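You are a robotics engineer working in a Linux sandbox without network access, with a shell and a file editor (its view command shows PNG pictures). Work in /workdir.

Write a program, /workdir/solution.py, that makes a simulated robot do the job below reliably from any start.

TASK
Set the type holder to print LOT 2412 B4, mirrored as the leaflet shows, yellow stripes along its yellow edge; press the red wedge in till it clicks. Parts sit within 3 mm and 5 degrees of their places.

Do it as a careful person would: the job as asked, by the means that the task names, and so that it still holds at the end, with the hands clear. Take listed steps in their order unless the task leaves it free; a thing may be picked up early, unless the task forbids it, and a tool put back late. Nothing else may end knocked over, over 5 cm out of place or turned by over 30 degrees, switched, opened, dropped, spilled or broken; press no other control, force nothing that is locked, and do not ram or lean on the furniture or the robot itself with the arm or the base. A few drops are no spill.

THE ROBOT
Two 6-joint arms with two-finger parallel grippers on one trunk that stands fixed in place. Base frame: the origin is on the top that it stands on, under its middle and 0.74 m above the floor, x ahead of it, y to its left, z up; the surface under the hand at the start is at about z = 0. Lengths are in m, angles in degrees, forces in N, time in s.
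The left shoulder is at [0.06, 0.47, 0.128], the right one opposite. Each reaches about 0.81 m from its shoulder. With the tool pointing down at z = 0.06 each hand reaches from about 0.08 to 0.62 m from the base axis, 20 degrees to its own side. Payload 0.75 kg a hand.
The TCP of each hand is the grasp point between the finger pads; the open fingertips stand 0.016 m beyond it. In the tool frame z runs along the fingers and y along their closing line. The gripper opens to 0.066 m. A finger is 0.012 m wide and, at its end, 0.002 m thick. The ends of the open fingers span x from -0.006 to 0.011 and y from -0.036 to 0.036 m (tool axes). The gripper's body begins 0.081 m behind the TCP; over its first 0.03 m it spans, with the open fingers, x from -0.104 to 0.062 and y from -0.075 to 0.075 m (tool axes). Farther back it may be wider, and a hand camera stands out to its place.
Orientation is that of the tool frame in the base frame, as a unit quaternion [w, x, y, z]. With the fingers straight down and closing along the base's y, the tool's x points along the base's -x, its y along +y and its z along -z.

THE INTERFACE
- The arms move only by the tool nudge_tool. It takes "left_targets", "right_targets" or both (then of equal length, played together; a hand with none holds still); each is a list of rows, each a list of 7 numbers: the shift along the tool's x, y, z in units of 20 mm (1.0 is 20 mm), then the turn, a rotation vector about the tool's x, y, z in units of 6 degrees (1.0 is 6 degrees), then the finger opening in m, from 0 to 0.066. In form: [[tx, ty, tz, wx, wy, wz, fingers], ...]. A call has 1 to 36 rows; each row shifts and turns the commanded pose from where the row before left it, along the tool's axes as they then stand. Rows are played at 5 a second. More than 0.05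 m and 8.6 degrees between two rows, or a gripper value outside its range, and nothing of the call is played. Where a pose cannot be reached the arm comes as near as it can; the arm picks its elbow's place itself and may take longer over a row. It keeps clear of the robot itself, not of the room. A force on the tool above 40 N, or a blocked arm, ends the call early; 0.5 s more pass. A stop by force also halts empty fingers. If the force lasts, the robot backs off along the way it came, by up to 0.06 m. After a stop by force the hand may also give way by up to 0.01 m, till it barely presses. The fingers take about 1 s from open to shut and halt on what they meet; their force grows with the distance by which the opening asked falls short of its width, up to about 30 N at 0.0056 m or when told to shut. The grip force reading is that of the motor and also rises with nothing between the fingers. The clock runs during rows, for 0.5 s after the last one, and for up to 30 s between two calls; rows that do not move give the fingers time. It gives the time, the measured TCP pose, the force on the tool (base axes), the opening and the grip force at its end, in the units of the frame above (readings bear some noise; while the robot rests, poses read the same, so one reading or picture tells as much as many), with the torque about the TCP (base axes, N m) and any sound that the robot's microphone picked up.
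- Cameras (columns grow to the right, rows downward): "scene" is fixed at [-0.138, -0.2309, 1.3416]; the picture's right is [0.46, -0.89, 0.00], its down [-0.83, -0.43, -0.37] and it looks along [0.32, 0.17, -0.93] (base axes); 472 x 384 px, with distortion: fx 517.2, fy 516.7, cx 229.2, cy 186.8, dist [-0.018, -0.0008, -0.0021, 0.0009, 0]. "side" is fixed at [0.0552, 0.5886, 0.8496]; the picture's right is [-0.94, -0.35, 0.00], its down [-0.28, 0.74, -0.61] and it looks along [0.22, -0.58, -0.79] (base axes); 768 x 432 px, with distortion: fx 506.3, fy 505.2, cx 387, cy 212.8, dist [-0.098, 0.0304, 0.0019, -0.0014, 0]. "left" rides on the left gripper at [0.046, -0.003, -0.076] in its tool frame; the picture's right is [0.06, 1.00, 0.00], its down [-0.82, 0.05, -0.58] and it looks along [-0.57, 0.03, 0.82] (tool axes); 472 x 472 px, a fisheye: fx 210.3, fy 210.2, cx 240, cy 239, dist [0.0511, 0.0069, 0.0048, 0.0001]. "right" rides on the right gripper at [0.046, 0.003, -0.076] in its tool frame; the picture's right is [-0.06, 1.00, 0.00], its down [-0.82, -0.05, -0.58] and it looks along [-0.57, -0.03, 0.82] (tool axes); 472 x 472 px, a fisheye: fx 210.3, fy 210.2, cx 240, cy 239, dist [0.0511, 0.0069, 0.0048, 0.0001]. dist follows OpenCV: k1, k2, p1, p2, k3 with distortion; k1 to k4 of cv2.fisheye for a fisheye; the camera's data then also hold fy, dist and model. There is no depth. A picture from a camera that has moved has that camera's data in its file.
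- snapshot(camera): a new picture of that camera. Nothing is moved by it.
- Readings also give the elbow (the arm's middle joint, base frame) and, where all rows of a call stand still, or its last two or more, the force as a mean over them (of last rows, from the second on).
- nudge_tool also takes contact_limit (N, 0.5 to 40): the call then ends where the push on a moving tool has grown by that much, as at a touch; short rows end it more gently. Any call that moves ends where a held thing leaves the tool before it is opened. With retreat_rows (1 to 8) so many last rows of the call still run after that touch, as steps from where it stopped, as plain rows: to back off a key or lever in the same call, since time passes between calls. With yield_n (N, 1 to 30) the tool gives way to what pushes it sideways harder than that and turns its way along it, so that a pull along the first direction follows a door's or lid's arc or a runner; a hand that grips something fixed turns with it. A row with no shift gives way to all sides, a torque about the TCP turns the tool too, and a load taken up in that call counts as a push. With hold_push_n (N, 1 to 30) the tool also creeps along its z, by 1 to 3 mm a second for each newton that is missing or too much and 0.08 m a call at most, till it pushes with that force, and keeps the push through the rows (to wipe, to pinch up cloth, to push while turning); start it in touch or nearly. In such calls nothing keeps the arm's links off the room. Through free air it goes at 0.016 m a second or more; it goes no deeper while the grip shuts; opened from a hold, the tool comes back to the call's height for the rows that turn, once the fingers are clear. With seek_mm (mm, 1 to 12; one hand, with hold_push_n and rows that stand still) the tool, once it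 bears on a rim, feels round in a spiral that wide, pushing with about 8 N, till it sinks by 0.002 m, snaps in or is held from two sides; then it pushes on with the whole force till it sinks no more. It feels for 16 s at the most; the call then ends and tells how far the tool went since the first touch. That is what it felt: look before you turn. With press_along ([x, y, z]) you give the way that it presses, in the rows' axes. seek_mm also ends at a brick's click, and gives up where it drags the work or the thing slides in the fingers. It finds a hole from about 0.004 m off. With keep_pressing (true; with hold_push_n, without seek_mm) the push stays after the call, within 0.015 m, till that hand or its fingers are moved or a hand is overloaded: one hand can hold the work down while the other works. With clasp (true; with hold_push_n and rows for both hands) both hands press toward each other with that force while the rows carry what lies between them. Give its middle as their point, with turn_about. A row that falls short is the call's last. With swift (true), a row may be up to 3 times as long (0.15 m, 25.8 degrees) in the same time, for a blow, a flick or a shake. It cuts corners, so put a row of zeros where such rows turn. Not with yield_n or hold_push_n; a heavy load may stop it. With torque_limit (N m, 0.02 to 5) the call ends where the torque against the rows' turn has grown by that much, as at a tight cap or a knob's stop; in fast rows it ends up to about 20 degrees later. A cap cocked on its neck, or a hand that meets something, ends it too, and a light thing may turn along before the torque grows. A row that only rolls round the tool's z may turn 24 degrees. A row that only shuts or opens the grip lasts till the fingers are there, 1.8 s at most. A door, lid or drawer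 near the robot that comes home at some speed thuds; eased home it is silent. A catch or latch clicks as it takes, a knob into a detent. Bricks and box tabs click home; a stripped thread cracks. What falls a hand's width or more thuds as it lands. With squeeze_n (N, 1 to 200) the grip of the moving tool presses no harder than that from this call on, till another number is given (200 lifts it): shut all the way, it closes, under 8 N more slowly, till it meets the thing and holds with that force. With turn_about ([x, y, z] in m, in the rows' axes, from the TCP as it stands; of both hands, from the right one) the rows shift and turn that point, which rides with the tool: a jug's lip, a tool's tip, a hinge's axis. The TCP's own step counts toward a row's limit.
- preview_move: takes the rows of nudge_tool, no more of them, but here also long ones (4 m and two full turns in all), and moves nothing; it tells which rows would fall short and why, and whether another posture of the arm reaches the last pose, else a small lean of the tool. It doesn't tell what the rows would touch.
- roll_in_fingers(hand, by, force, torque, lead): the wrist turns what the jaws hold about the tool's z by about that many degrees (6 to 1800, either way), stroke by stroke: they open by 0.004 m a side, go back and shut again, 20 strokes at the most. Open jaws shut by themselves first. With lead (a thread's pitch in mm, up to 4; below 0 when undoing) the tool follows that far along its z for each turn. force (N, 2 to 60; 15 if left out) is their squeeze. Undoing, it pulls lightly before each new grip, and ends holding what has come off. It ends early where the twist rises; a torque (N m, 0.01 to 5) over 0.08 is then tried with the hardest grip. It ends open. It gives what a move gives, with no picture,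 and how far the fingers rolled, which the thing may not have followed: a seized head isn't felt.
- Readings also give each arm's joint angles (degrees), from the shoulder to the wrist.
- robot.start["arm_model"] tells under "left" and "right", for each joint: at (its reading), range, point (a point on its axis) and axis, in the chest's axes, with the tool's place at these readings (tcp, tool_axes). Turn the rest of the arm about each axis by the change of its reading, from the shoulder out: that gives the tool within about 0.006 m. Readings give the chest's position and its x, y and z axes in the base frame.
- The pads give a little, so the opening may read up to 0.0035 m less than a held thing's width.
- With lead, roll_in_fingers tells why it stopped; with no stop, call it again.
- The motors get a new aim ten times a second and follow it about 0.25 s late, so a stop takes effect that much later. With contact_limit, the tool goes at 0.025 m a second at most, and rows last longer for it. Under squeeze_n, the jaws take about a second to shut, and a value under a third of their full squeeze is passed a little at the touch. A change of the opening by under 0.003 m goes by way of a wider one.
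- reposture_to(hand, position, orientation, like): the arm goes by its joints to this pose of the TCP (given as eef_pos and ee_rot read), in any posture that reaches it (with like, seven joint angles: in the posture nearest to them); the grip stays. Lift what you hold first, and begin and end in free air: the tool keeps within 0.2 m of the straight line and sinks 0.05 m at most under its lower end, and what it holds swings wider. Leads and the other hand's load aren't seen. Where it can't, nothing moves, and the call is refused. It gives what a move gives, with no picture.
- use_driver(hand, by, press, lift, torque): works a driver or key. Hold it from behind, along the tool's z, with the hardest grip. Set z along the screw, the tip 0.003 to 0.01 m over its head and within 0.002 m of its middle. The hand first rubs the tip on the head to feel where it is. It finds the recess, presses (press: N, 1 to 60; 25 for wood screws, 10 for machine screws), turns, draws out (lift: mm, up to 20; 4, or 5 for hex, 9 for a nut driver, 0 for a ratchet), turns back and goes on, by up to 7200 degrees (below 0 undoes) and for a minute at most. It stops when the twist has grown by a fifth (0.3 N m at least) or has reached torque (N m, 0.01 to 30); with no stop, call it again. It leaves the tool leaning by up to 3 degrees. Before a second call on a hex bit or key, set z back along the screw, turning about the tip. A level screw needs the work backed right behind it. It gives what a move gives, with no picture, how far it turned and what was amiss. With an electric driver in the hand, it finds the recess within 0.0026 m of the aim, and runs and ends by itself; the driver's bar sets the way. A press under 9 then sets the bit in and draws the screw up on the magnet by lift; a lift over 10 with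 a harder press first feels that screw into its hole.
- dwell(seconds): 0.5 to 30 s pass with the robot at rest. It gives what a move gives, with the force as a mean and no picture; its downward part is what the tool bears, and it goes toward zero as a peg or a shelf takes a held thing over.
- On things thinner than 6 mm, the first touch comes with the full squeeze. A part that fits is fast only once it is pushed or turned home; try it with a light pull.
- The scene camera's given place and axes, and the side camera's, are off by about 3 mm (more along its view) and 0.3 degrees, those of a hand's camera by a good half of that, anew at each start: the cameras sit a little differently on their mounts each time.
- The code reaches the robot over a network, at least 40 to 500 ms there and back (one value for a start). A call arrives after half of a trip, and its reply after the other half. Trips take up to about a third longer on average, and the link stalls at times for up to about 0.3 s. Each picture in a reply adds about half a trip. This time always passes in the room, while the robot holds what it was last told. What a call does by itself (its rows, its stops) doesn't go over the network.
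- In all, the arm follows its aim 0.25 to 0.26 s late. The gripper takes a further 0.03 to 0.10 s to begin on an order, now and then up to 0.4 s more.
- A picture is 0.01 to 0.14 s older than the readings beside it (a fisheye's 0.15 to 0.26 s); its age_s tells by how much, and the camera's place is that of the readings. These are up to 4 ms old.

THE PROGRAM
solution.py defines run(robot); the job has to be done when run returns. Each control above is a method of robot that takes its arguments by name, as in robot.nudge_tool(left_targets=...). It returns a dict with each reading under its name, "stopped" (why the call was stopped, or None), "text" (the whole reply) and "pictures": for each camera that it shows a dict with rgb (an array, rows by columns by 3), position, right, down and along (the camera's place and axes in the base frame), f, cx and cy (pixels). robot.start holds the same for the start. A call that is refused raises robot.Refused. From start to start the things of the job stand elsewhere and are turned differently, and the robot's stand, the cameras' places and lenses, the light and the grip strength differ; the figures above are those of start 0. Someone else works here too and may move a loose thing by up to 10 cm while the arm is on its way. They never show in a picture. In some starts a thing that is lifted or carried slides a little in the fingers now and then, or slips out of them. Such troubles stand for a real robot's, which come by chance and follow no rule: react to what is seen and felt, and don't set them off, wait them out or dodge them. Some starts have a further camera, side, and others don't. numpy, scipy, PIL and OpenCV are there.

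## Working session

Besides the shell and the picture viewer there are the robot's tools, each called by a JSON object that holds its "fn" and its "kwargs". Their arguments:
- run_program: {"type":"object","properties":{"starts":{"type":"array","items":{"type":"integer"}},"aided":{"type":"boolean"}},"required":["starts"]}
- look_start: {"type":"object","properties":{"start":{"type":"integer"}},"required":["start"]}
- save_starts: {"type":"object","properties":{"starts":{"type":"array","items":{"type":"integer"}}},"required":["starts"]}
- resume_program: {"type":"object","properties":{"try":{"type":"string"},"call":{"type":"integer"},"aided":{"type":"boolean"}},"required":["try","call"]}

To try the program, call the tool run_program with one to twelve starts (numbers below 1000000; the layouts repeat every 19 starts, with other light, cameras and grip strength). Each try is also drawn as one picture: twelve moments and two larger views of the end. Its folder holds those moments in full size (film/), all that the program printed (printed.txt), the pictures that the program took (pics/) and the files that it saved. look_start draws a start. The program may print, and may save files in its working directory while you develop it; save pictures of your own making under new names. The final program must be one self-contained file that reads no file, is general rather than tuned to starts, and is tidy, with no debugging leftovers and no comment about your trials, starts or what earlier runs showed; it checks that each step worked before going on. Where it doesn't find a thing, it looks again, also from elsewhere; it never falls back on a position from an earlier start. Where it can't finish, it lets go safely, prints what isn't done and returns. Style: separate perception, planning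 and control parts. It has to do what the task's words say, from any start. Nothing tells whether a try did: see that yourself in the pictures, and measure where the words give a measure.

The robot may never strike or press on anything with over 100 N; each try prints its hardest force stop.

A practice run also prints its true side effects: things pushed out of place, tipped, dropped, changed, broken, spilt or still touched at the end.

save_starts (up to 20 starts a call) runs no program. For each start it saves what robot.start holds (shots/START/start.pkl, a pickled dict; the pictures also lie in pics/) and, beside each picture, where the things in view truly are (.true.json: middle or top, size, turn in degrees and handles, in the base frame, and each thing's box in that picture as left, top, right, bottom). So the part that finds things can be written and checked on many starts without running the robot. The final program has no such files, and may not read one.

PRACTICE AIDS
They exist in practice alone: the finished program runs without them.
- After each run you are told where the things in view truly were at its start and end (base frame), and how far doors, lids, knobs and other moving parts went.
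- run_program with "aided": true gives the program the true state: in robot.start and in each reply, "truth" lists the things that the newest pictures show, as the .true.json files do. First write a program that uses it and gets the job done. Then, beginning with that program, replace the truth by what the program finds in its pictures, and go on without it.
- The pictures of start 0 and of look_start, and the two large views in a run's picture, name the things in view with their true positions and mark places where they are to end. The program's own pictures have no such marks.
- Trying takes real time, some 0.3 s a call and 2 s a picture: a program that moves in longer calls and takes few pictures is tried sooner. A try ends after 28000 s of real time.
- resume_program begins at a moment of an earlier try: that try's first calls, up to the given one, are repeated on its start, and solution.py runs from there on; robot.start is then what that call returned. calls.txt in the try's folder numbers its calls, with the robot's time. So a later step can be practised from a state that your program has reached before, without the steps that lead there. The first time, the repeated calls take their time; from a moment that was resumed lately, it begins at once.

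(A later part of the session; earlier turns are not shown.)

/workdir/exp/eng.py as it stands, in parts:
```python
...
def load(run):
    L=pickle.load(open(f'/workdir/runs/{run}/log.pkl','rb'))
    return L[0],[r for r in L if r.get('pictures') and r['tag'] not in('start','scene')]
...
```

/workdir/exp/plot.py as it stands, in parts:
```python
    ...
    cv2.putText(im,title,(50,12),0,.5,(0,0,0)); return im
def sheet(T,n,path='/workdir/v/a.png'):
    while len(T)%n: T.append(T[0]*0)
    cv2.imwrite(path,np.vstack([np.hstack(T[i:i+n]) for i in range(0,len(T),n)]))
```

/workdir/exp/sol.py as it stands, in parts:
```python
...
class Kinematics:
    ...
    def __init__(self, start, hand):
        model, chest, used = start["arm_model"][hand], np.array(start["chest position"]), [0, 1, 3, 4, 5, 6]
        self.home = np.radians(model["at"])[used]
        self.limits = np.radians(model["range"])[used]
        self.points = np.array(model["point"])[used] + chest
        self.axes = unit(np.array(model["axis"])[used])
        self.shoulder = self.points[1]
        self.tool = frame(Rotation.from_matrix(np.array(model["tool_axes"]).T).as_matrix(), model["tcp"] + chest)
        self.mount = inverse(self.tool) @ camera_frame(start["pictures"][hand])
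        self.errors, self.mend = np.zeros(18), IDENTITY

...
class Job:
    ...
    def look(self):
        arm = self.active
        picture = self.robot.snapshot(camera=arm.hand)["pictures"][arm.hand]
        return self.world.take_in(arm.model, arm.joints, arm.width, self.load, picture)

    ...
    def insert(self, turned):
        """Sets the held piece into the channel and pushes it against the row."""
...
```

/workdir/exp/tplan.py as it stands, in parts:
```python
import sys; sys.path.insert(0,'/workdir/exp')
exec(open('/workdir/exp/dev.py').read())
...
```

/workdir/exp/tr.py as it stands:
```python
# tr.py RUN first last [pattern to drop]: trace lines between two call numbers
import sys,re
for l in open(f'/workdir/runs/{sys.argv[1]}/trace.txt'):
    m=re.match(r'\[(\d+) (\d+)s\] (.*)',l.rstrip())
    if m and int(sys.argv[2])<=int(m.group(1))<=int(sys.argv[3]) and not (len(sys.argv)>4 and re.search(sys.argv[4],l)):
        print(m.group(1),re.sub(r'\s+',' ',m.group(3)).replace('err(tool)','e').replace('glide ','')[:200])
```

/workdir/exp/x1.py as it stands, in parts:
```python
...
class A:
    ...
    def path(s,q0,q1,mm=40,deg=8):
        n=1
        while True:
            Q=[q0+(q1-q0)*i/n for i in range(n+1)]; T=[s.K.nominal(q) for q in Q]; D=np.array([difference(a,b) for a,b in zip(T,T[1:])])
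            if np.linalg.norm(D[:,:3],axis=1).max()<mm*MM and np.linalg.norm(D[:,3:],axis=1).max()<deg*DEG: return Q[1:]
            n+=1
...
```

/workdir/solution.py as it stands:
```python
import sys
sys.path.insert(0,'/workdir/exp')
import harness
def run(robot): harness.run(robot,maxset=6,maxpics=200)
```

```bash
cd /workdir && python3 exp/tr.py 017_start42 88 150; python3 exp/tr.py 017_start42 314 362
```

```text
88  pick z=26.8 e [0.2 0.1 -1.0 -0.2 -0.2 -0.2] F [0.6 -0.2 1.6] w 42.0
89 look#29 as_pla r [199 -80 28] d=0.5/0.19 O H[289.2 10.3 0.0 -90.4]
90  fingers 0 -> 26.9
90 forget O [201.4 -81.7 0.2 -29.1]
91  rise z=85.0 e [-0.8 2.3 -0.5 -0.1 -0.2 -0.3] F [-0.4 -1.0 -1.0] w 26.9
93 look#30 look_a r [290 -46 82] d=0.5/0.17 4 H[289.4 10.6 0.0 -90.5] load seat[3.1 0.9 26.7] p0 inH[60.0 -0.1 55.1 1.4] err[0.1 0.8 -1.9] tilt 0/0
93  row + [-0.9]
94  insert z=68.7 e [-0.0 1.1 -1.2 0.1 -0.3 0.3] F [0.1 0.5 1.5] w 26.9
95  insert z=59.7 e [0.9 -0.2 0.3 0.0 0.1 0.3] F [0.0 0.9 2.1] w 26.9
96  insert z=52.7 e [-0.4 -0.4 0.8 -0.1 -0.1 -0.1] F [-0.6 1.0 0.3] w 26.9
97 look#31 look_a r [290 -48 52] d=0.5/0.16 8 H[289.2 10.6 0.0 -90.5] load seat[3.1 1.2 27.1] p0 inH[61.7 0.4 24.9 -0.3] err[-0.3 0.4 -2.1] tilt 0/0
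97  row + [-0.9]
98  insert z=50.6 e [0.3 0.3 0.9 -0.1 0.2 -0.3] F [2.0 3.9 -0.8] w 26.9
99  lower z=44.1 e [0.4 0.5 0.1 -0.2 0.5 -0.2] F [-0.9 -0.1 0.7] w 26.9
100  insert z=41.9 e [-0.8 0.1 -1.6 -0.1 0.1 0.2] F [1.4 0.9 -1.0] w 26.9
101  lower z=41.9 e [-1.1 -0.1 1.0 -0.1 0.1 0.2] F [2.4 5.7 -0.6] w 26.9
102 look#32 look_a r [289 -53 41] d=0.5/0.16 H[288.9 10.5 0.0 -90.4] load seat[3.0 1.3 27.9] p-0 inH[66.3 -0.7 13.4 -0.5] err[0.2 0.3 -2.6] tilt 1/0
102  row + [-0.4]
103  fingers 37 -> 36.7
104  rise z=85.0 e [0.1 0.2 -0.6 -0.0 0.2 0.0] F [-0.1 0.6 -2.0] w 36.7
105 look#33 check_ r [289 -53 85] d=0.5/0.16 4 H[289.5 10.7 0.0 -90.5]
105  row ++ [-0.4 -0.7]
105 == advance 2 [-0.4 -0.7] real 381s cpu 54s
105 pick T [215.5 114.0 -0.1 -115.9] left lean 0 swing 0 open 42 cost 0.2 -> slot
108  approach z=50.4 e [-1.2 -1.1 -1.7 0.2 -0.0 0.2] F [-0.2 -0.2 1.9] w 42.0
109 look#34 as_pla l [218 118 52] d=0.5/0.18 2,T,8 H[289.5 10.5 0.0 -90.5]
110  pick z=40.6 e [0.9 0.7 0.5 -0.1 0.3 -0.2] F [0.5 0.5 1.1] w 42.0
111  pick z=32.6 e [1.2 -0.5 -0.4 -0.1 0.1 0.2] F [0.4 -1.0 1.3] w 42.0
112  pick z=26.6 e [-1.2 -1.0 0.1 0.0 -0.5 0.0] F [0.3 0.9 1.0] w 42.0
113 look#35 as_pla l [219 118 26] d=0.5/0.17 T
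114  fingers 0 -> 26.9
114 forget T [215.6 113.9 0.4 -116.0]
115  rise z=85.0 e [0.5 1.3 1.5 -0.5 0.1 -0.1] F [0.7 0.6 -2.1] w 26.9
117 look#36 look_a l [289 -31 84] d=0.5/0.17 8,space H[289.4 10.7 0.0 -90.5] load seat[5.2 0.1 25.6] p-0 inH[46.7 -0.4 58.3 -0.1] err[0.6 1.6 -0.7] tilt 0/1
117  row ++ [-0.4 -0.7]
118  insert z=67.6 e [0.4 -1.4 -2.7 0.1 -0.3 -0.3] F [-0.6 -0.1 1.9] w 26.9
119  insert z=58.6 e [-0.2 -2.2 -0.8 0.2 0.1 -0.1] F [2.4 -4.2 0.4] w 26.9
120  insert z=51.6 e [1.2 -0.7 1.6 -0.3 0.1 0.0] F [0.2 -0.8 1.2] w 26.9
121 look#37 look_a l [290 -32 50] d=0.5/0.17 8 H[289.4 10.9 0.0 -90.5] load seat[5.2 0.3 26.0] p-0 inH[47.8 0.6 23.9 -0.4] err[-0.2 0.6 -1.1] tilt 0/1
121  row ++ [-0.4 -0.2]
122  insert z=49.5 e [-1.8 0.5 5.4 -0.3 -0.2 -0.1] F [2.9 -6.7 1.0] w 26.9
123  lower z=43.0 e [2.9 -1.0 -5.7 0.6 0.8 0.1] F [-2.7 5.2 -0.4] w 26.9
124  lower z=39.5 e [2.1 0.1 -1.7 0.3 0.6 0.0] F [-2.4 4.4 -0.5] w 26.9
125  insert z=40.8 e [1.9 0.4 -1.5 0.3 0.5 0.1] F [-3.6 4.6 -1.4] w 26.9
126  lower z=40.8 e [-0.1 -1.2 -4.6 0.3 0.2 0.1] F [-1.6 7.3 0.2] w 26.9
127  lower z=37.3 e [0.3 -0.7 -7.4 0.4 0.2 -0.2] F [-2.3 4.7 10.4] w 26.9
128 look#38 look_a l [290 -36 44] d=0.5/0.16 8 H[289.4 10.8 0.0 -90.5] load seat[5.1 0.3 26.1] p-0 inH[51.4 0.7 18.2 -0.2] err[0.3 0.7 -1.8] tilt 1/1
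128  row ++ [0.1 0.3]
129  rise z=85.0 e [3.2 0.6 3.4 0.2 0.2 0.4] F [0.1 -0.4 -1.5] w 26.9
131 look#39 look_a l [288 -31 86] d=0.5/0.16 8,space H[289.3 10.9 0.0 -90.6] load seat[5.1 0.1 25.7] p-0 inH[46.6 -1.1 60.2 -0.1] err[0.7 0.9 -0.8] tilt 1/0
131  row +X [-3.4 0.3]
132  insert z=67.8 e [-1.0 0.0 -0.6 0.2 -0.1 -0.1] F [0.2 -2.4 1.0] w 26.9
133  insert z=58.8 e [-0.0 -0.2 -4.4 0.4 0.4 -0.1] F [0.7 -2.2 1.1] w 26.9
134  insert z=51.8 e [0.6 -0.6 -8.7 0.0 0.8 0.0] F [-0.8 0.4 12.9] w 26.9
135 look#40 look_a l [290 -32 60] d=0.4/0.16 8 H[289.4 11.0 0.1 -90.5] load seat[5.0 0.2 26.0] p-0 inH[48.3 0.4 33.9 0.0] err[0.1 0.4 -2.1] tilt 1/1
135  row +X [-4.4 0.3]
136  insert z=49.6 e [2.5 -1.1 -10.3 0.4 1.1 0.1] F [-1.8 1.5 20.4] w 26.9
137  lower z=43.1 e [2.5 -1.2 -16.6 0.7 1.7 -0.2] F [-1.8 2.9 30.0] w 26.9
138 look#41 look_a l [291 -34 60] d=0.4/0.16 8 H[289.5 10.9 0.1 -90.4] load seat[4.9 0.2 26.0] p-0 inH[50.0 1.6 34.0 -0.2] err[-0.3 0.4 -2.0] tilt 2/2
138  row ?? [-4.4 0.3]
139  insert z=43.1 e [2.2 -2.3 -16.7 0.7 1.6 0.2] F [-1.3 4.9 28.9] w 26.9
140  insert z=43.1 e [2.2 -3.5 -16.7 0.8 1.5 0.2] F [-1.4 6.3 28.7] w 26.9
141  insert z=43.1 e [2.3 -4.5 -16.2 1.0 1.5 -0.0] F [2.0 2.8 31.4] w 26.9
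142  insert z=43.1 e [2.3 -5.7 -16.2 1.0 1.5 -0.1] F [1.2 3.5 29.6] w 26.9
143  insert z=43.1 e [2.6 -1.0 -16.2 0.8 1.4 -0.1] F [-5.0 11.3 21.5] w 26.9
144  insert z=43.1 e [2.7 0.5 -16.1 0.7 1.3 -0.1] F [-5.9 10.3 24.8] w 26.9
145  insert z=43.1 e [2.8 1.9 -15.9 0.3 1.4 0.2] F [-4.3 6.7 26.9] w 26.9
146  insert z=43.1 e [5.3 2.0 -16.1 0.5 1.5 0.7] F [-6.5 9.5 22.1] w 26.9
147  rise z=85.0 e [-3.0 -3.3 10.3 -0.2 -1.0 -0.4] F [-0.3 -0.1 -1.6] w 26.9
148  rise z=85.0 e [-1.3 0.4 3.6 -0.2 -0.4 0.0] F [-1.1 2.1 -0.8] w 26.9
150 look#42 look_a l [288 -31 76] d=0.4/0.15 8 H[289.4 10.6 0.1 -90.6] load seat[4.9 0.0 24.4] p-0 inH[45.8 -1.2 51.5 0.2] err[0.1 0.8 -1.5] tilt 1/1
150  row ?? [-4.4 0.3]
314  fingers 0 -> 26.9
314 forget 4 [461.9 -197.8 -2.7 161.9]
315  rise z=85.0 e [0.7 0.5 1.3 -0.2 -0.1 -0.4] F [0.6 -0.8 -2.3] w 26.9
317 look#77 look_a r [291 7 86] d=0.5/0.18 B,3,space H[289.6 10.3 0.1 -90.4] load seat[4.2 0.4 25.0] p0 inH[-0.3 1.5 61.3 -0.4] err[0.5 1.4 0.3] tilt 1/2
317  row +X+?? [-0.5 0.0 -6.0 -4.8 -6.3]
318  insert z=67.1 e [-0.6 -0.0 0.6 -0.2 -0.3 0.1] F [0.6 0.1 -0.2] w 26.9
319  insert z=58.1 e [-0.2 0.3 -0.3 -0.3 0.3 0.0] F [0.6 1.0 0.9] w 26.9
320  insert z=51.1 e [-0.6 -0.4 1.4 0.3 0.0 0.1] F [0.6 -1.3 1.2] w 26.9
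321 look#78 look_a r [289 7 50] d=0.4/0.17 3,space H[289.6 10.4 0.1 -90.4] load seat[4.4 0.7 24.1] p1 inH[-0.9 -0.2 25.6 -0.3] err[-0.1 1.8 1.6] tilt 1/0
321  row ??++? [-0.5 0.0 -6.0 -4.8 -6.3]
322  insert z=47.6 e [0.5 1.0 2.0 -0.1 -0.3 -0.1] F [2.3 5.2 -0.4] w 26.9
323  lower z=41.1 e [0.5 0.3 -3.3 -0.1 0.2 -0.1] F [1.8 5.1 -0.2] w 26.9
324  lower z=37.7 e [-0.7 0.7 -2.0 0.2 0.2 0.3] F [-0.6 -1.5 5.1] w 26.9
325  insert z=38.9 e [0.6 0.1 -1.7 0.1 0.1 0.3] F [-2.5 -3.9 -0.8] w 26.9
326  lower z=38.9 e [5.1 -0.6 -1.5 -0.1 0.7 0.2] F [3.1 11.8 -1.1] w 26.9
327  lower z=37.2 e [5.0 -0.6 -3.2 -0.1 0.9 0.1] F [3.0 12.2 -0.4] w 26.9
328  lower z=35.6 e [5.0 -0.6 -5.0 -0.1 0.9 0.1] F [2.9 11.6 -0.4] w 26.9
329 look#79 look_a r [289 1 40] d=0.4/0.16 3,space H[289.6 10.5 0.1 -90.4] load seat[4.6 0.4 24.1] p1 inH[3.9 -0.1 16.4 -0.0] err[0.1 0.9 1.4] tilt 1/2
329  row ??++? [-0.5 0.0 -4.0 -4.8 -6.3]
330  fingers 37 -> 36.7
331  rise z=85.0 e [-0.1 0.9 -0.0 -0.1 0.1 -0.3] F [0.5 -0.4 -1.5] w 36.7
332 look#80 check_ r [291 -3 85] d=0.4/0.16 B,3,space H[289.4 10.3 0.1 -90.4]
332  row +X++++ [-0.5 0.0 -6.0 -4.8 -6.6 -7.6]
332 == advance 6 [-0.5 0.0 -6.0 -4.8 -6.6 -7.6] real 936s cpu 104s
334 pick 1 [224.1 408.6 1.2 28.7] left lean 0 swing 0 open 42 cost 0.7 -> slot
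337  approach z=51.7 e [5.1 -0.4 1.7 -0.3 0.1 -0.0] F [0.6 0.1 2.0] w 42.0
338 look#81 as_pla l [223 407 50] d=0.8/0.18 1
340  pick z=42.1 e [-1.1 -1.2 0.3 -0.0 0.3 0.2] F [0.0 -0.3 2.5] w 42.0
341  pick z=34.1 e [0.1 -0.0 0.3 -0.0 -0.2 0.1] F [0.2 0.0 2.1] w 42.0
342  pick z=28.1 e [1.0 -0.4 0.8 0.3 0.0 -0.2] F [0.0 -0.1 2.0] w 42.0
343 look#82 as_pla l [226 409 27] d=0.7/0.18 1
345  fingers 0 -> 26.9
345 forget 1 [223.5 408.7 1.5 29.5]
346  rise z=85.0 e [-0.1 -0.2 -1.8 0.4 -0.4 -0.3] F [1.1 -0.6 -3.2] w 26.9
348 look#83 look_a l [293 32 79] d=0.4/0.14 B,3,space H[289.4 10.2 0.0 -90.4] load seat[1.6 -0.2 26.1] p-0 inH[-24.4 3.7 53.2 0.3] err[-0.1 0.6 -1.8] tilt 2/2
348  row ?X+++? [-0.5 0.0 -6.5 -4.8 -6.6 -7.6]
349  insert z=68.2 e [-2.5 -2.1 4.4 0.1 0.3 0.3] F [0.0 -0.1 2.0] w 26.9
350  insert z=59.2 e [-1.2 -0.9 0.6 0.2 -0.2 -0.1] F [1.7 -4.5 0.2] w 26.9
351  insert z=52.2 e [-1.2 0.1 -2.1 -0.1 0.0 -0.1] F [0.3 -1.0 1.2] w 26.9
352 look#84 look_a l [290 26 54] d=0.4/0.14 B,3 H[289.4 10.3 0.0 -90.4] load seat[1.4 -0.2 26.2] p0 inH[-16.9 0.2 27.9 -0.2] err[1.0 0.2 -2.1] tilt 0/1
352  row ??+++? [-0.5 0.0 -6.0 -4.8 -6.6 -7.6]
353  insert z=49.8 e [1.6 -0.1 1.8 0.1 0.2 0.2] F [0.1 -0.7 1.3] w 26.9
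354  lower z=43.3 e [1.1 0.0 -2.5 -0.0 -0.1 -0.0] F [-1.2 0.9 1.2] w 26.9
355  lower z=40.8 e [-0.3 0.4 -3.4 -0.3 -0.2 0.1] F [-0.6 0.8 3.0] w 26.9
356  insert z=41.1 e [-2.0 0.4 -3.6 -0.4 -0.5 -0.0] F [-1.6 1.8 2.7] w 26.9
357  lower z=41.1 e [4.2 0.0 -3.6 0.2 0.3 -0.2] F [-6.4 13.4 5.0] w 26.9
358  lower z=37.6 e [3.3 0.1 -6.8 0.4 0.5 -0.2] F [-8.7 16.3 8.1] w 26.9
359 look#85 look_a l [291 19 45] d=0.4/0.14 3,space H[289.6 10.6 0.0 -90.4] load seat[1.4 -0.2 26.6] p-0 inH[-10.1 0.8 18.0 0.3] err[1.0 0.9 -2.0] tilt 1/1
359  row ??+++? [-0.5 0.0 -4.0 -4.8 -3.6 -7.6]
360  rise z=85.0 e [0.0 0.2 3.1 -0.2 0.3 0.1] F [1.3 0.8 -1.4] w 26.9
362 look#86 look_a l [290 28 86] d=0.4/0.14 B,3,space H[289.5 10.1 0.0 -90.4] load seat[1.4 -0.1 26.2] p-0 inH[-19.7 0.6 59.3 0.2] err[1.4 0.5 -2.7] tilt 0/1
362  row +X+??? [0.0 0.0 -6.0 -4.8 -3.6 -7.6]
```

```bash
cd /workdir && cat > exp/lk.py <<'E'
# lk.py RUN:look ... : raw snapshots side by side (no replay needed)
import sys,pickle,cv2,numpy as np
sys.path.insert(0,'/workdir/exp')
def readlog(path):
    with open(path,'rb') as f:
        while True:
            try: yield pickle.load(f)
            except Exception: return
T=[];cache={}
for a in sys.argv[1:]:
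    r,i=a.split(':')
    if r not in cache: cache={r:[e[2]['pictures'][e[1]['camera']]['rgb'] for e in readlog(f'/workdir/runs/{r}/log.pkl') if e[0]=='snapshot']}
    k=1.25 if len(sys.argv)>5 else 1.6
    im=cv2.resize(cache[r][int(i)-1][0:400,:,::-1],None,fx=k,fy=k,interpolation=cv2.INTER_CUBIC); cv2.putText(im,a,(3,20),0,.6,(0,255,0),2); T.append(im)
n=3 if len(T)>4 else 2
while len(T)%n: T.append(T[0]*0)
cv2.imwrite('/workdir/v/a.png',np.vstack([np.hstack(T[i:i+n]) for i in range(0,len(T),n)]))
E
python3 exp/lk.py 017_start42:38 017_start42:39 017_start42:53 017_start53:79 017_start53:80 017_start53:96
```

```text
(no output)
```

View /workdir/v/a.png

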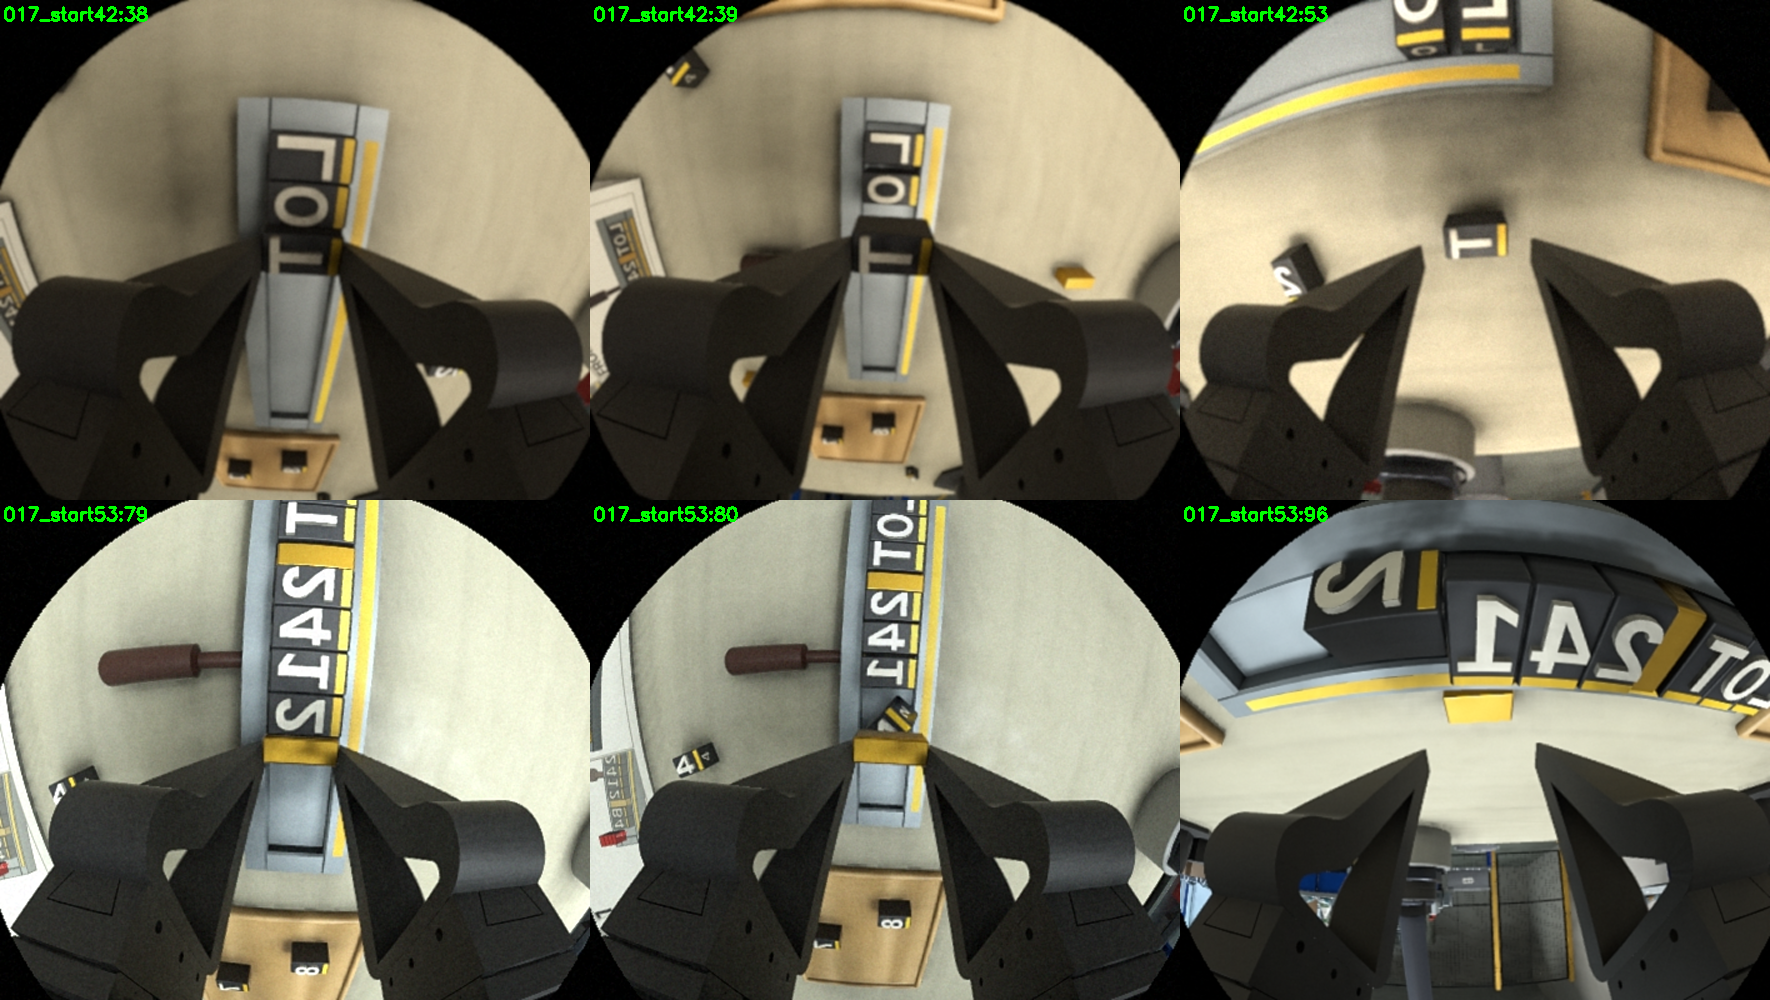

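```bash
cd /workdir && wc -l src/* && cat build.py
```

```text
   149 src/a_geom.py
   105 src/b_arm.py
   178 src/c_looks.py
   250 src/d_sight.py
   312 src/e_find.py
   148 src/f_map.py
   196 src/g_world.py
   282 src/h_plan.py
   105 src/i_arm.py
   432 src/j_job.py
  2157 total
"""dev: build.py final | dev [options as python statements]"""
import glob,sys
src=''.join(open(f).read() for f in sorted(glob.glob('/workdir/src/[a-z]_*.py')))
open('/workdir/exp/sol.py','w').write(src)
if sys.argv[1]=='final': open('/workdir/solution.py','w').write(src)
elif sys.argv[1]=='dev': open('/workdir/solution.py','w').write(f"import sys\nsys.path.insert(0,'/workdir/exp')\nimport harness\ndef run(robot): harness.run(robot,{','.join(sys.argv[2:])})\n")
print(len(src.split('\n')),'lines')
```

```bash
cd /workdir && cat src/j_job.py
```

```text
# ---------------------------------------------------------------- control: the job

class Setback(Exception):
    """A step did not work. The job goes on from what can be seen."""


class Unfinished(Exception):
    """The job cannot go on."""


class Job:
    SETBACKS = 30

    def __init__(self, robot):
        self.robot, self.sounds = robot, []
        arms = [Arm(robot, hand, self.sounds) for hand in ("left", "right")]
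        self.arms = {arm.model: arm for arm in arms}
        self.world = World(robot.start, list(self.arms))
        self.planner = Planner(self.world, {arm.model: arm.permits for arm in arms})
        self.active, self.load, self.surveyed = None, None, False
        self.calibrated, self.inspected, self.astray = [], [], []
        for arm in arms:
            self.world.take_in(arm.model, arm.joints, arm.width, None, robot.start["pictures"][arm.hand])

    @property
    def locked(self):
        """Whether the wedge has clicked in, and has not come out since."""
        return self.sounds[-1:] == ["snap"]

    # moving and looking

    def look(self):
        arm = self.active
        picture = self.robot.snapshot(camera=arm.hand)["pictures"][arm.hand]
        return self.world.take_in(arm.model, arm.joints, arm.width, self.load, picture)

    @property
    def seat(self):
        """Pose of the held piece in the tool frame."""
        return self.active.model.camera_mount() @ self.load.seen

    def tool_boxes(self):
        return hand_boxes(self.active.width) + ([self.load.thing.form.box(self.seat)] if self.load else [])

    def follow(self, route, free=True):
        arm = self.active
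        played = arm.follow(route, free)
        if self.load and arm.width < 5 * MM:
            self.world.traces[self.load.thing.label] = arm.pose[:3, 3]
            self.load = None
            raise Setback("the piece has left the fingers")
        if not played or free and np.linalg.norm(difference(arm.model.pose(route[-1][0]), arm.pose)[:3]) > 0.025:
            self.planner.failures.append((arm.model, route[-1][0]))
            raise Setback(f"the {arm.hand} arm did not get there ({arm.stopped or 'held back'})")

    def glide(self, pose, stride=5 * MM, free=True):
        """A short move of the tool."""
        joints = self.active.model.joints_for(pose)
        if joints is None or np.abs(joints - self.active.joints).max() > 40 * DEG:
            self.planner.failures.append((self.active.model, self.active.joints))
            raise Setback("a pose is out of reach")
        self.follow([(joints, stride)], free)

    def lower(self, pose, stride):
        """Takes the tool down to a pose, or onto what is in its way. Asks for more where it stops short of both."""
        arm, deeper = self.active, 0.0
        for _ in range(3):
            self.glide(moved(pose, -Z * deeper), stride, False)
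            short = arm.pose[2, 3] - pose[2, 3]
            if short < 1 * MM or arm.force[2] > 5 or self.locked:
                return
            deeper += min(short, 3.5 * MM)

    def rise(self):
        """Takes the tool straight up to where it can travel, drawing it in a little if that is out of reach."""
        arm = self.active
        pose = raised(arm.pose)
        if pose[2, 3] > arm.pose[2, 3] + 8 * MM:
            inward = unit((arm.model.shoulder - pose[:3, 3]) * (1, 1, 0))
            poses = [moved(pose, inward * shift) for shift in (0, 0.005, 0.015, 0.04)]
            self.glide(next((pose for pose in poses if arm.model.joints_for(pose) is not None), pose), 12 * MM)

    def travel(self, model, joints):
        """Takes an arm through free air to these joint angles, after parking the other one."""
        for other in self.arms if self.active is None or self.active.model is not model else ():
            if other is not model and np.abs(self.arms[other].joints - self.planner.parking(other)).max() > 15 * DEG:
                self.active = self.arms[other]
                self.travel(other, self.planner.parking(other))
        self.active = arm = self.arms[model]
        self.rise()
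        route = None if joints is None else self.planner.route(model, arm.joints, joints, self.tool_boxes())
        if route is None:
            self.planner.failures += [(model, joints)] * (joints is not None)
            raise Setback("no free way there")
        arm.settle()
        self.follow([(stop, 0.03 if self.load else 0.04) for stop in route])

    def approach(self, model, pose, height):
        """Brings the tool to a height over a pose, from above."""
        self.travel(model, model.joints_for(raised(pose)))
        self.glide(moved(pose, Z * height), 8 * MM)

    def view(self, point, aim, appeal=lambda camera: 0, models=None):
        """Looks at a point from a new side."""
        if self.load:
            choice = self.planner.viewpoint([self.active.model], point, aim, appeal, self.tool_boxes())
        else:
            choice = self.planner.viewpoint(models or list(self.arms), point, aim, appeal)
        if choice is None:
            return None
        self.travel(*choice)
        return self.look()

    # finding things

    def search(self, model):
        """Looks at the most promising ground on this arm's side that is still to be searched."""
        joints, point = self.planner.search_view(model, self.world.unseen * (GROUND[:, 1] * model.shoulder[1] > -0.02))
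        if joints is not None:
            self.travel(model, joints)
            self.look()
        self.world.unseen[np.linalg.norm(GROUND - point, axis=1) < 0.03] = 0

    def calibrate(self, model):
        """Shows the holder to an arm's camera from several sides, once it has been found."""
        if self.world.holder is not None and model not in self.calibrated:
            for aim in (0.03, 0, 0.15), (0.06, 0.05, 0.12), (0.02, -0.04, 0.1):
                self.view(self.world.holder.latest[:3, 3], np.array(aim), models=[model])
            self.calibrated.append(model)

    def survey(self):
        """Calibrates the arms and searches the table till all things are found."""
        world = self.world
        for model in self.arms:
            self.calibrate(model)
            for _ in range(14):
                if world.unseen[GROUND[:, 1] * model.shoulder[1] > 0].sum() > 25 and (world.missing() or world.holder is None):
                    self.search(model)
                    self.calibrate(model)
        self.find_holder()
        for model in self.arms:
            self.calibrate(model)
        world.note_furniture()
        self.surveyed = True

    def search_on(self):
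        world = self.world
        if not world.unseen.any():
            world.unseen[:] = 1
        side = GROUND[np.argmax(world.unseen), 1] + 1e-6
        self.search(next(model for model in self.arms if model.shoulder[1] * side > 0))

    def find_holder(self):
        for attempt in range(14):
            holder = self.world.holder
            if holder is not None and holder.misses == 0:
                return
            if holder is not None and attempt < 3:
                self.view(holder.latest[:3, 3], np.array([0.046, 0, 0.19]))
            elif not self.load:
                self.search_on()
        raise (Setback if self.load else Unfinished)("the holder is not to be found")

    def inspect(self, thing):
        """Looks closely at a piece; at a lying one from the sides to which its face may be turned."""
        point = thing.box.pose[:3, 3]
        self.inspected.append(point)
        if thing.form.rest in ("side", "end"):
            self.view(point, np.array([-0.05, 0, 0.075]), lambda camera: 6 * abs(unit(camera[:3, 3] - point) @ thing.latest[:3, 0]))
        else:
            self.view(point, np.array([0.02, 0, 0.08]))

    def inspections(self, thing):
        return sum(bool(thing.box.holds(point, 0.01)) for point in self.inspected)

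    def find_piece(self, label):
        """The pieces that bear this label, or else a type that must be turned over to be read."""
        world = self.world
        for _ in range(60):
            if world.labelled(label):
                world.unseen[world.unseen > 1] = 0
                return world.labelled(label)
            unread = sorted(world.labelled(None), key=lambda thing: -thing.clarity) if label in GLYPHS else []
            unsure = [thing for thing in world.pieces if thing.reading is not None and label in GLYPHS and not self.inspections(thing)
                      and thing.reading[GLYPHS.index(label)] > 0.8 * thing.reading.max()]
            if unread and self.inspections(unread[0]) < (1 if unread[0].faced or unread[0].form.rest == "down" else 4):
                self.inspect(unread[0])
            elif unread:
                return unread[:1]
            elif label in world.traces or None in world.traces:
                world.suspect(world.traces.pop(label if label in world.traces else None))
            elif unsure and world.unseen.max() <= 1:
                self.inspect(unsure[0])
            else:
                self.search_on()
        raise Unfinished(f"no '{label}' is to be found")

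    # handling a piece

    def pick(self, transfer):
        """Grips a piece and lifts it. Returns False if a close look calls for a new plan."""
        world, thing, grip, model = self.world, transfer.thing, transfer.grip, transfer.model
        label, arm = thing.label, self.arms[model]

        def as_planned():
            view = self.look()
            if thing.view is not view and thing in world.pieces and view.shows(thing.box.corners()).mean() > 0.5:
                thing.misses += 1
            return thing in world.pieces and thing.label == label and \
                self.planner.stance(model, grip.on(thing.latest), grip.opening, self.planner.obstacles(thing)) < np.inf

        arm.opening = grip.opening
        self.approach(model, grip.on(thing.latest), 0.024)
        if not as_planned():
            return False
        if thing.misses:
            world.forget(thing)
            return False
        for heights in (14, 6, 0), (6, 0), (6, 0):
            for height in heights:
                self.glide(moved(grip.on(thing.latest), Z * height * MM))
            if not as_planned():
                return False
            miss = np.abs(difference(grip.on(thing.latest), arm.pose))
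            if (miss < np.r_[np.array([1.8, 2.5, 1.8]) * MM, np.array([3, 5, 5]) * DEG]).all():
                break
        else:
            self.planner.failures.append((model, arm.joints))
            raise Setback("the fingers do not get round the piece")
        arm.set_fingers(0)
        seat = inverse(arm.pose) @ thing.latest
        world.forget(thing)
        if not -3.5 * MM < arm.width - grip.width < (1.5 + 22 * abs(grip.swing)) * MM:
            arm.set_fingers(grip.opening)
            raise Setback("the grip does not have the piece's width")
        self.load = Load(thing, inverse(model.camera_mount()) @ frame(grip.tool[:3, :3].T, seat[:3, 3] * (1, 0, 1)))
        self.rise()
        return True

    def release(self):
        arm = self.active
        arm.set_fingers(min(arm.width + 10 * MM, 0.066))
        self.load = None
        self.rise()

    def look_at_load(self):
        view = self.look()
        if not self.load.visible:
            raise Setback("the piece does not show in the fingers")
        return view

    def put_down(self, goal):
        """Sets the held piece down on the table."""
        model, thing = self.active.model, self.load.thing
        self.travel(model, model.joints_for(raised(goal @ inverse(self.seat))))
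        self.look_at_load()
        room = Box(frame(None, thing.form.box(goal).pose[:3, 3]), np.array([0.019, 0.019, 0.002]))
        obstacles = self.planner.obstacles()
        if gaps([room], obstacles[1:]).min() < 0 or self.planner.stance(model, goal @ inverse(self.seat), self.active.width + 8 * MM, obstacles) == np.inf:
            raise Setback("the place for the piece is not free")
        for height, stride in (15 * MM, 8 * MM), (5 * MM, 4 * MM):
            self.glide(moved(goal @ inverse(self.seat), Z * height), stride)
        self.lower(moved(goal @ inverse(self.seat), -1.2 * MM * Z), 4 * MM)
        self.release()
        self.world.traces[thing.label] = goal[:3, 3]
        self.look()

    def insert(self, turned):
        """Sets the held piece into the channel and pushes it against the row."""
        world, arm = self.world, self.active
        wedge, slot = self.load.thing.form.kind == "wedge", SLOTS[len(world.row)]

        def goal(x, height, across=0.0):
            return self.planner.slot_pose(x, across, height) @ turned @ inverse(self.seat)

        def place():
            return apply(inverse(world.holder.latest), (arm.pose @ self.seat)[:3, 3])

        def look():
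            before = world.holder.latest
            view = self.look_at_load()
            if world.holder.view is not view:
                world.holder.misses += 1
            world.read_row(view)
            return world.holder.misses == 0 and np.abs(difference(before, world.holder.latest) / np.repeat([6 * MM, 6 * DEG], 3)).max() < 1

        for attempt in range(5):
            self.find_holder()
            if self.planner.stance(arm.model, goal(world.entry(SIDE_GAP), FLOOR), arm.width + 8 * MM, self.planner.obstacles(holder=False)) == np.inf:
                break
            self.travel(arm.model, arm.model.joints_for(raised(goal(world.entry(SIDE_GAP), FLOOR))))
            world.loosen_holder()
            if not look():
                continue
            for height in 20, 11, 4:
                self.glide(goal(world.entry(SIDE_GAP), RIM + height * MM))
            if wedge:
                self.glide(goal(slot - 0.5 * MM, RIM + 4 * MM), 1.5 * MM, False)
                world.loosen_holder()
            if not look():
                continue
            x = slot - 0.8 * MM if wedge else world.entry(SIDE_GAP)
            self.glide(goal(x, RIM + 1.5 * MM), 1.5 * MM, not wedge)
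            self.lower(goal(x, RIM - 5 * MM), 2 * MM)
            if place()[2] > RIM - 2.3 * MM:
                world.loosen_holder()
                start = place()[1] if look() else None
                for across in [] if start is None else -np.sign(place()[1]) * np.array([1.2, 2.4, 3.6, 4.8, 0, -1.6, -3.2, -4.8]) * MM:
                    self.glide(goal(x, RIM - 5 * MM, across), 1 * MM, False)
                    if place()[2] < RIM - 2.3 * MM:
                        break
                else:
                    self.rise()
                    continue
            self.glide(goal(x, FLOOR + 0.8 * MM, place()[1]), 2.5 * MM, False)
            if wedge:
                self.press_home()
            else:
                self.lower(goal(slot + 0.3 * MM, FLOOR + 0.8 * MM, place()[1]), 1.5 * MM)
                world.loosen_holder()
            if self.locked if wedge else look() and place()[2] < FLOOR + 3.5 * MM and abs(place()[1]) < 2 * MM:
                world.add_to_row(slot if wedge else place()[0])
                return self.release()
            self.rise()
        raise Setback("the piece does not go into the holder")

    def press_home(self):
        """Presses the held wedge down, harder and harder, till it clicks."""
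        arm = self.active
        for force in 8, 12, 16, 20, 24:
            if not self.locked:
                arm.bear(0.8 * (arm.force * (0.5, 0.5, 1) - Z * force))
        for _ in range(2):
            if arm.force[2] > 6:
                arm.bear(0.8 * (arm.force * (0.5, 0.5, 1) - Z * 2))

    def check_row(self, indices):
        """Looks at these pieces of the row till each has shown to stand right. Returns those that only show wrong."""
        world, denials = self.world, dict.fromkeys(indices, 0)
        world.loosen_holder()
        view = self.look()
        for looks_left in range(3 + len(indices) // 6, -1, -1):
            if view is not None and world.holder.view is view:
                verdicts = world.read_row(view)
                denials = {index: count + (verdicts[index] is not None) for index, count in denials.items() if not verdicts[index]}
            if not denials or not looks_left:
                break
            self.find_holder()
            middle = np.mean([world.row[index] for index in list(denials)[:5]])
            view = self.view(apply(world.holder.latest, [middle, 0, 0.03]), np.array([0.035, 0, 0.07]))
        return [index for index, count in denials.items() if count > 1]

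    def advance(self):
        """Brings the next piece of the row one step nearer to its slot."""
        self.find_holder()
        label = ROW[len(self.world.row)]
        things = self.find_piece(label)
        transfer = cheapest(filter(None, (self.planner.next_transfer(thing) for thing in things)))
        if transfer is None:
            for thing in things:
                self.world.forget(thing)
            raise Setback(f"no way to move '{label}'")
        if not self.pick(transfer):
            return
        if not transfer.slotted:
            return self.put_down(transfer.goal)
        self.insert(transfer.goal)
        if not self.locked and self.check_row([len(self.world.row) - 1]):
            self.world.traces[label] = self.planner.slot_pose(self.world.row.pop())[:3, 3]
            raise Setback(f"'{label}' does not stand in its slot")

    def free_hand(self):
        """Lifts the hand, and puts down what it still holds."""
        if self.active is None:
            return
        if self.load and self.locked:
            self.world.add_to_row(SLOTS[-1])
            self.release()
        self.rise()
        if self.load:
            arm, thing = self.active, self.load.thing
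            grip = Grip(inverse(self.seat), arm.width, arm.width + 10 * MM, 0)
            transfer = self.planner.set_down(thing, [(0, arm.model, grip)], arm.pose[:3, 3], lambda spot: 0)
            if transfer is None:
                raise Unfinished("there is no place to put the held piece")
            self.put_down(transfer.goal)

    def work(self):
        for _ in range(self.SETBACKS):
            try:
                self.free_hand()
                if not self.surveyed:
                    self.survey()
                for _ in range(80):
                    if len(self.world.row) == len(ROW):
                        self.astray = self.check_row(range(len(ROW)))
                        return
                    self.advance()
            except Setback as setback:
                print("Trying again:", setback)
        raise Unfinished("too many steps have failed")

    def retire(self):
        """Lets go of whatever is held, at last on the spot, and takes both hands away."""
        for attempt in range(4):
            try:
                if self.load and attempt > 1:
                    self.lower(moved(self.active.pose, -Z * self.load.thing.form.box(self.active.pose @ self.seat).corners()[:, 2].min()), 4 * MM)
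                    self.release()
                self.free_hand()
                for model in sorted(self.arms, key=lambda model: self.arms[model] is not self.active):
                    self.travel(model, self.planner.parking(model))
                return
            except (Setback, Unfinished, self.robot.Refused) as trouble:
                print("While withdrawing:", trouble)

    def undone(self):
        faults = [f"'{ROW[index]}' does not stand right" for index in self.astray]
        faults += [f"'{label}' is not set" for label in ROW[len(self.world.row):]]
        return faults + ["the wedge has not clicked"] * (not self.locked)


def run(robot):
    job = Job(robot)
    try:
        job.work()
    except (Unfinished, robot.Refused, np.linalg.LinAlgError) as reason:
        print("Stopped:", reason)
    job.retire()
    print("Not done: " + ", ".join(job.undone()) if job.undone() else "Done: the row is set and the wedge has clicked.")
```

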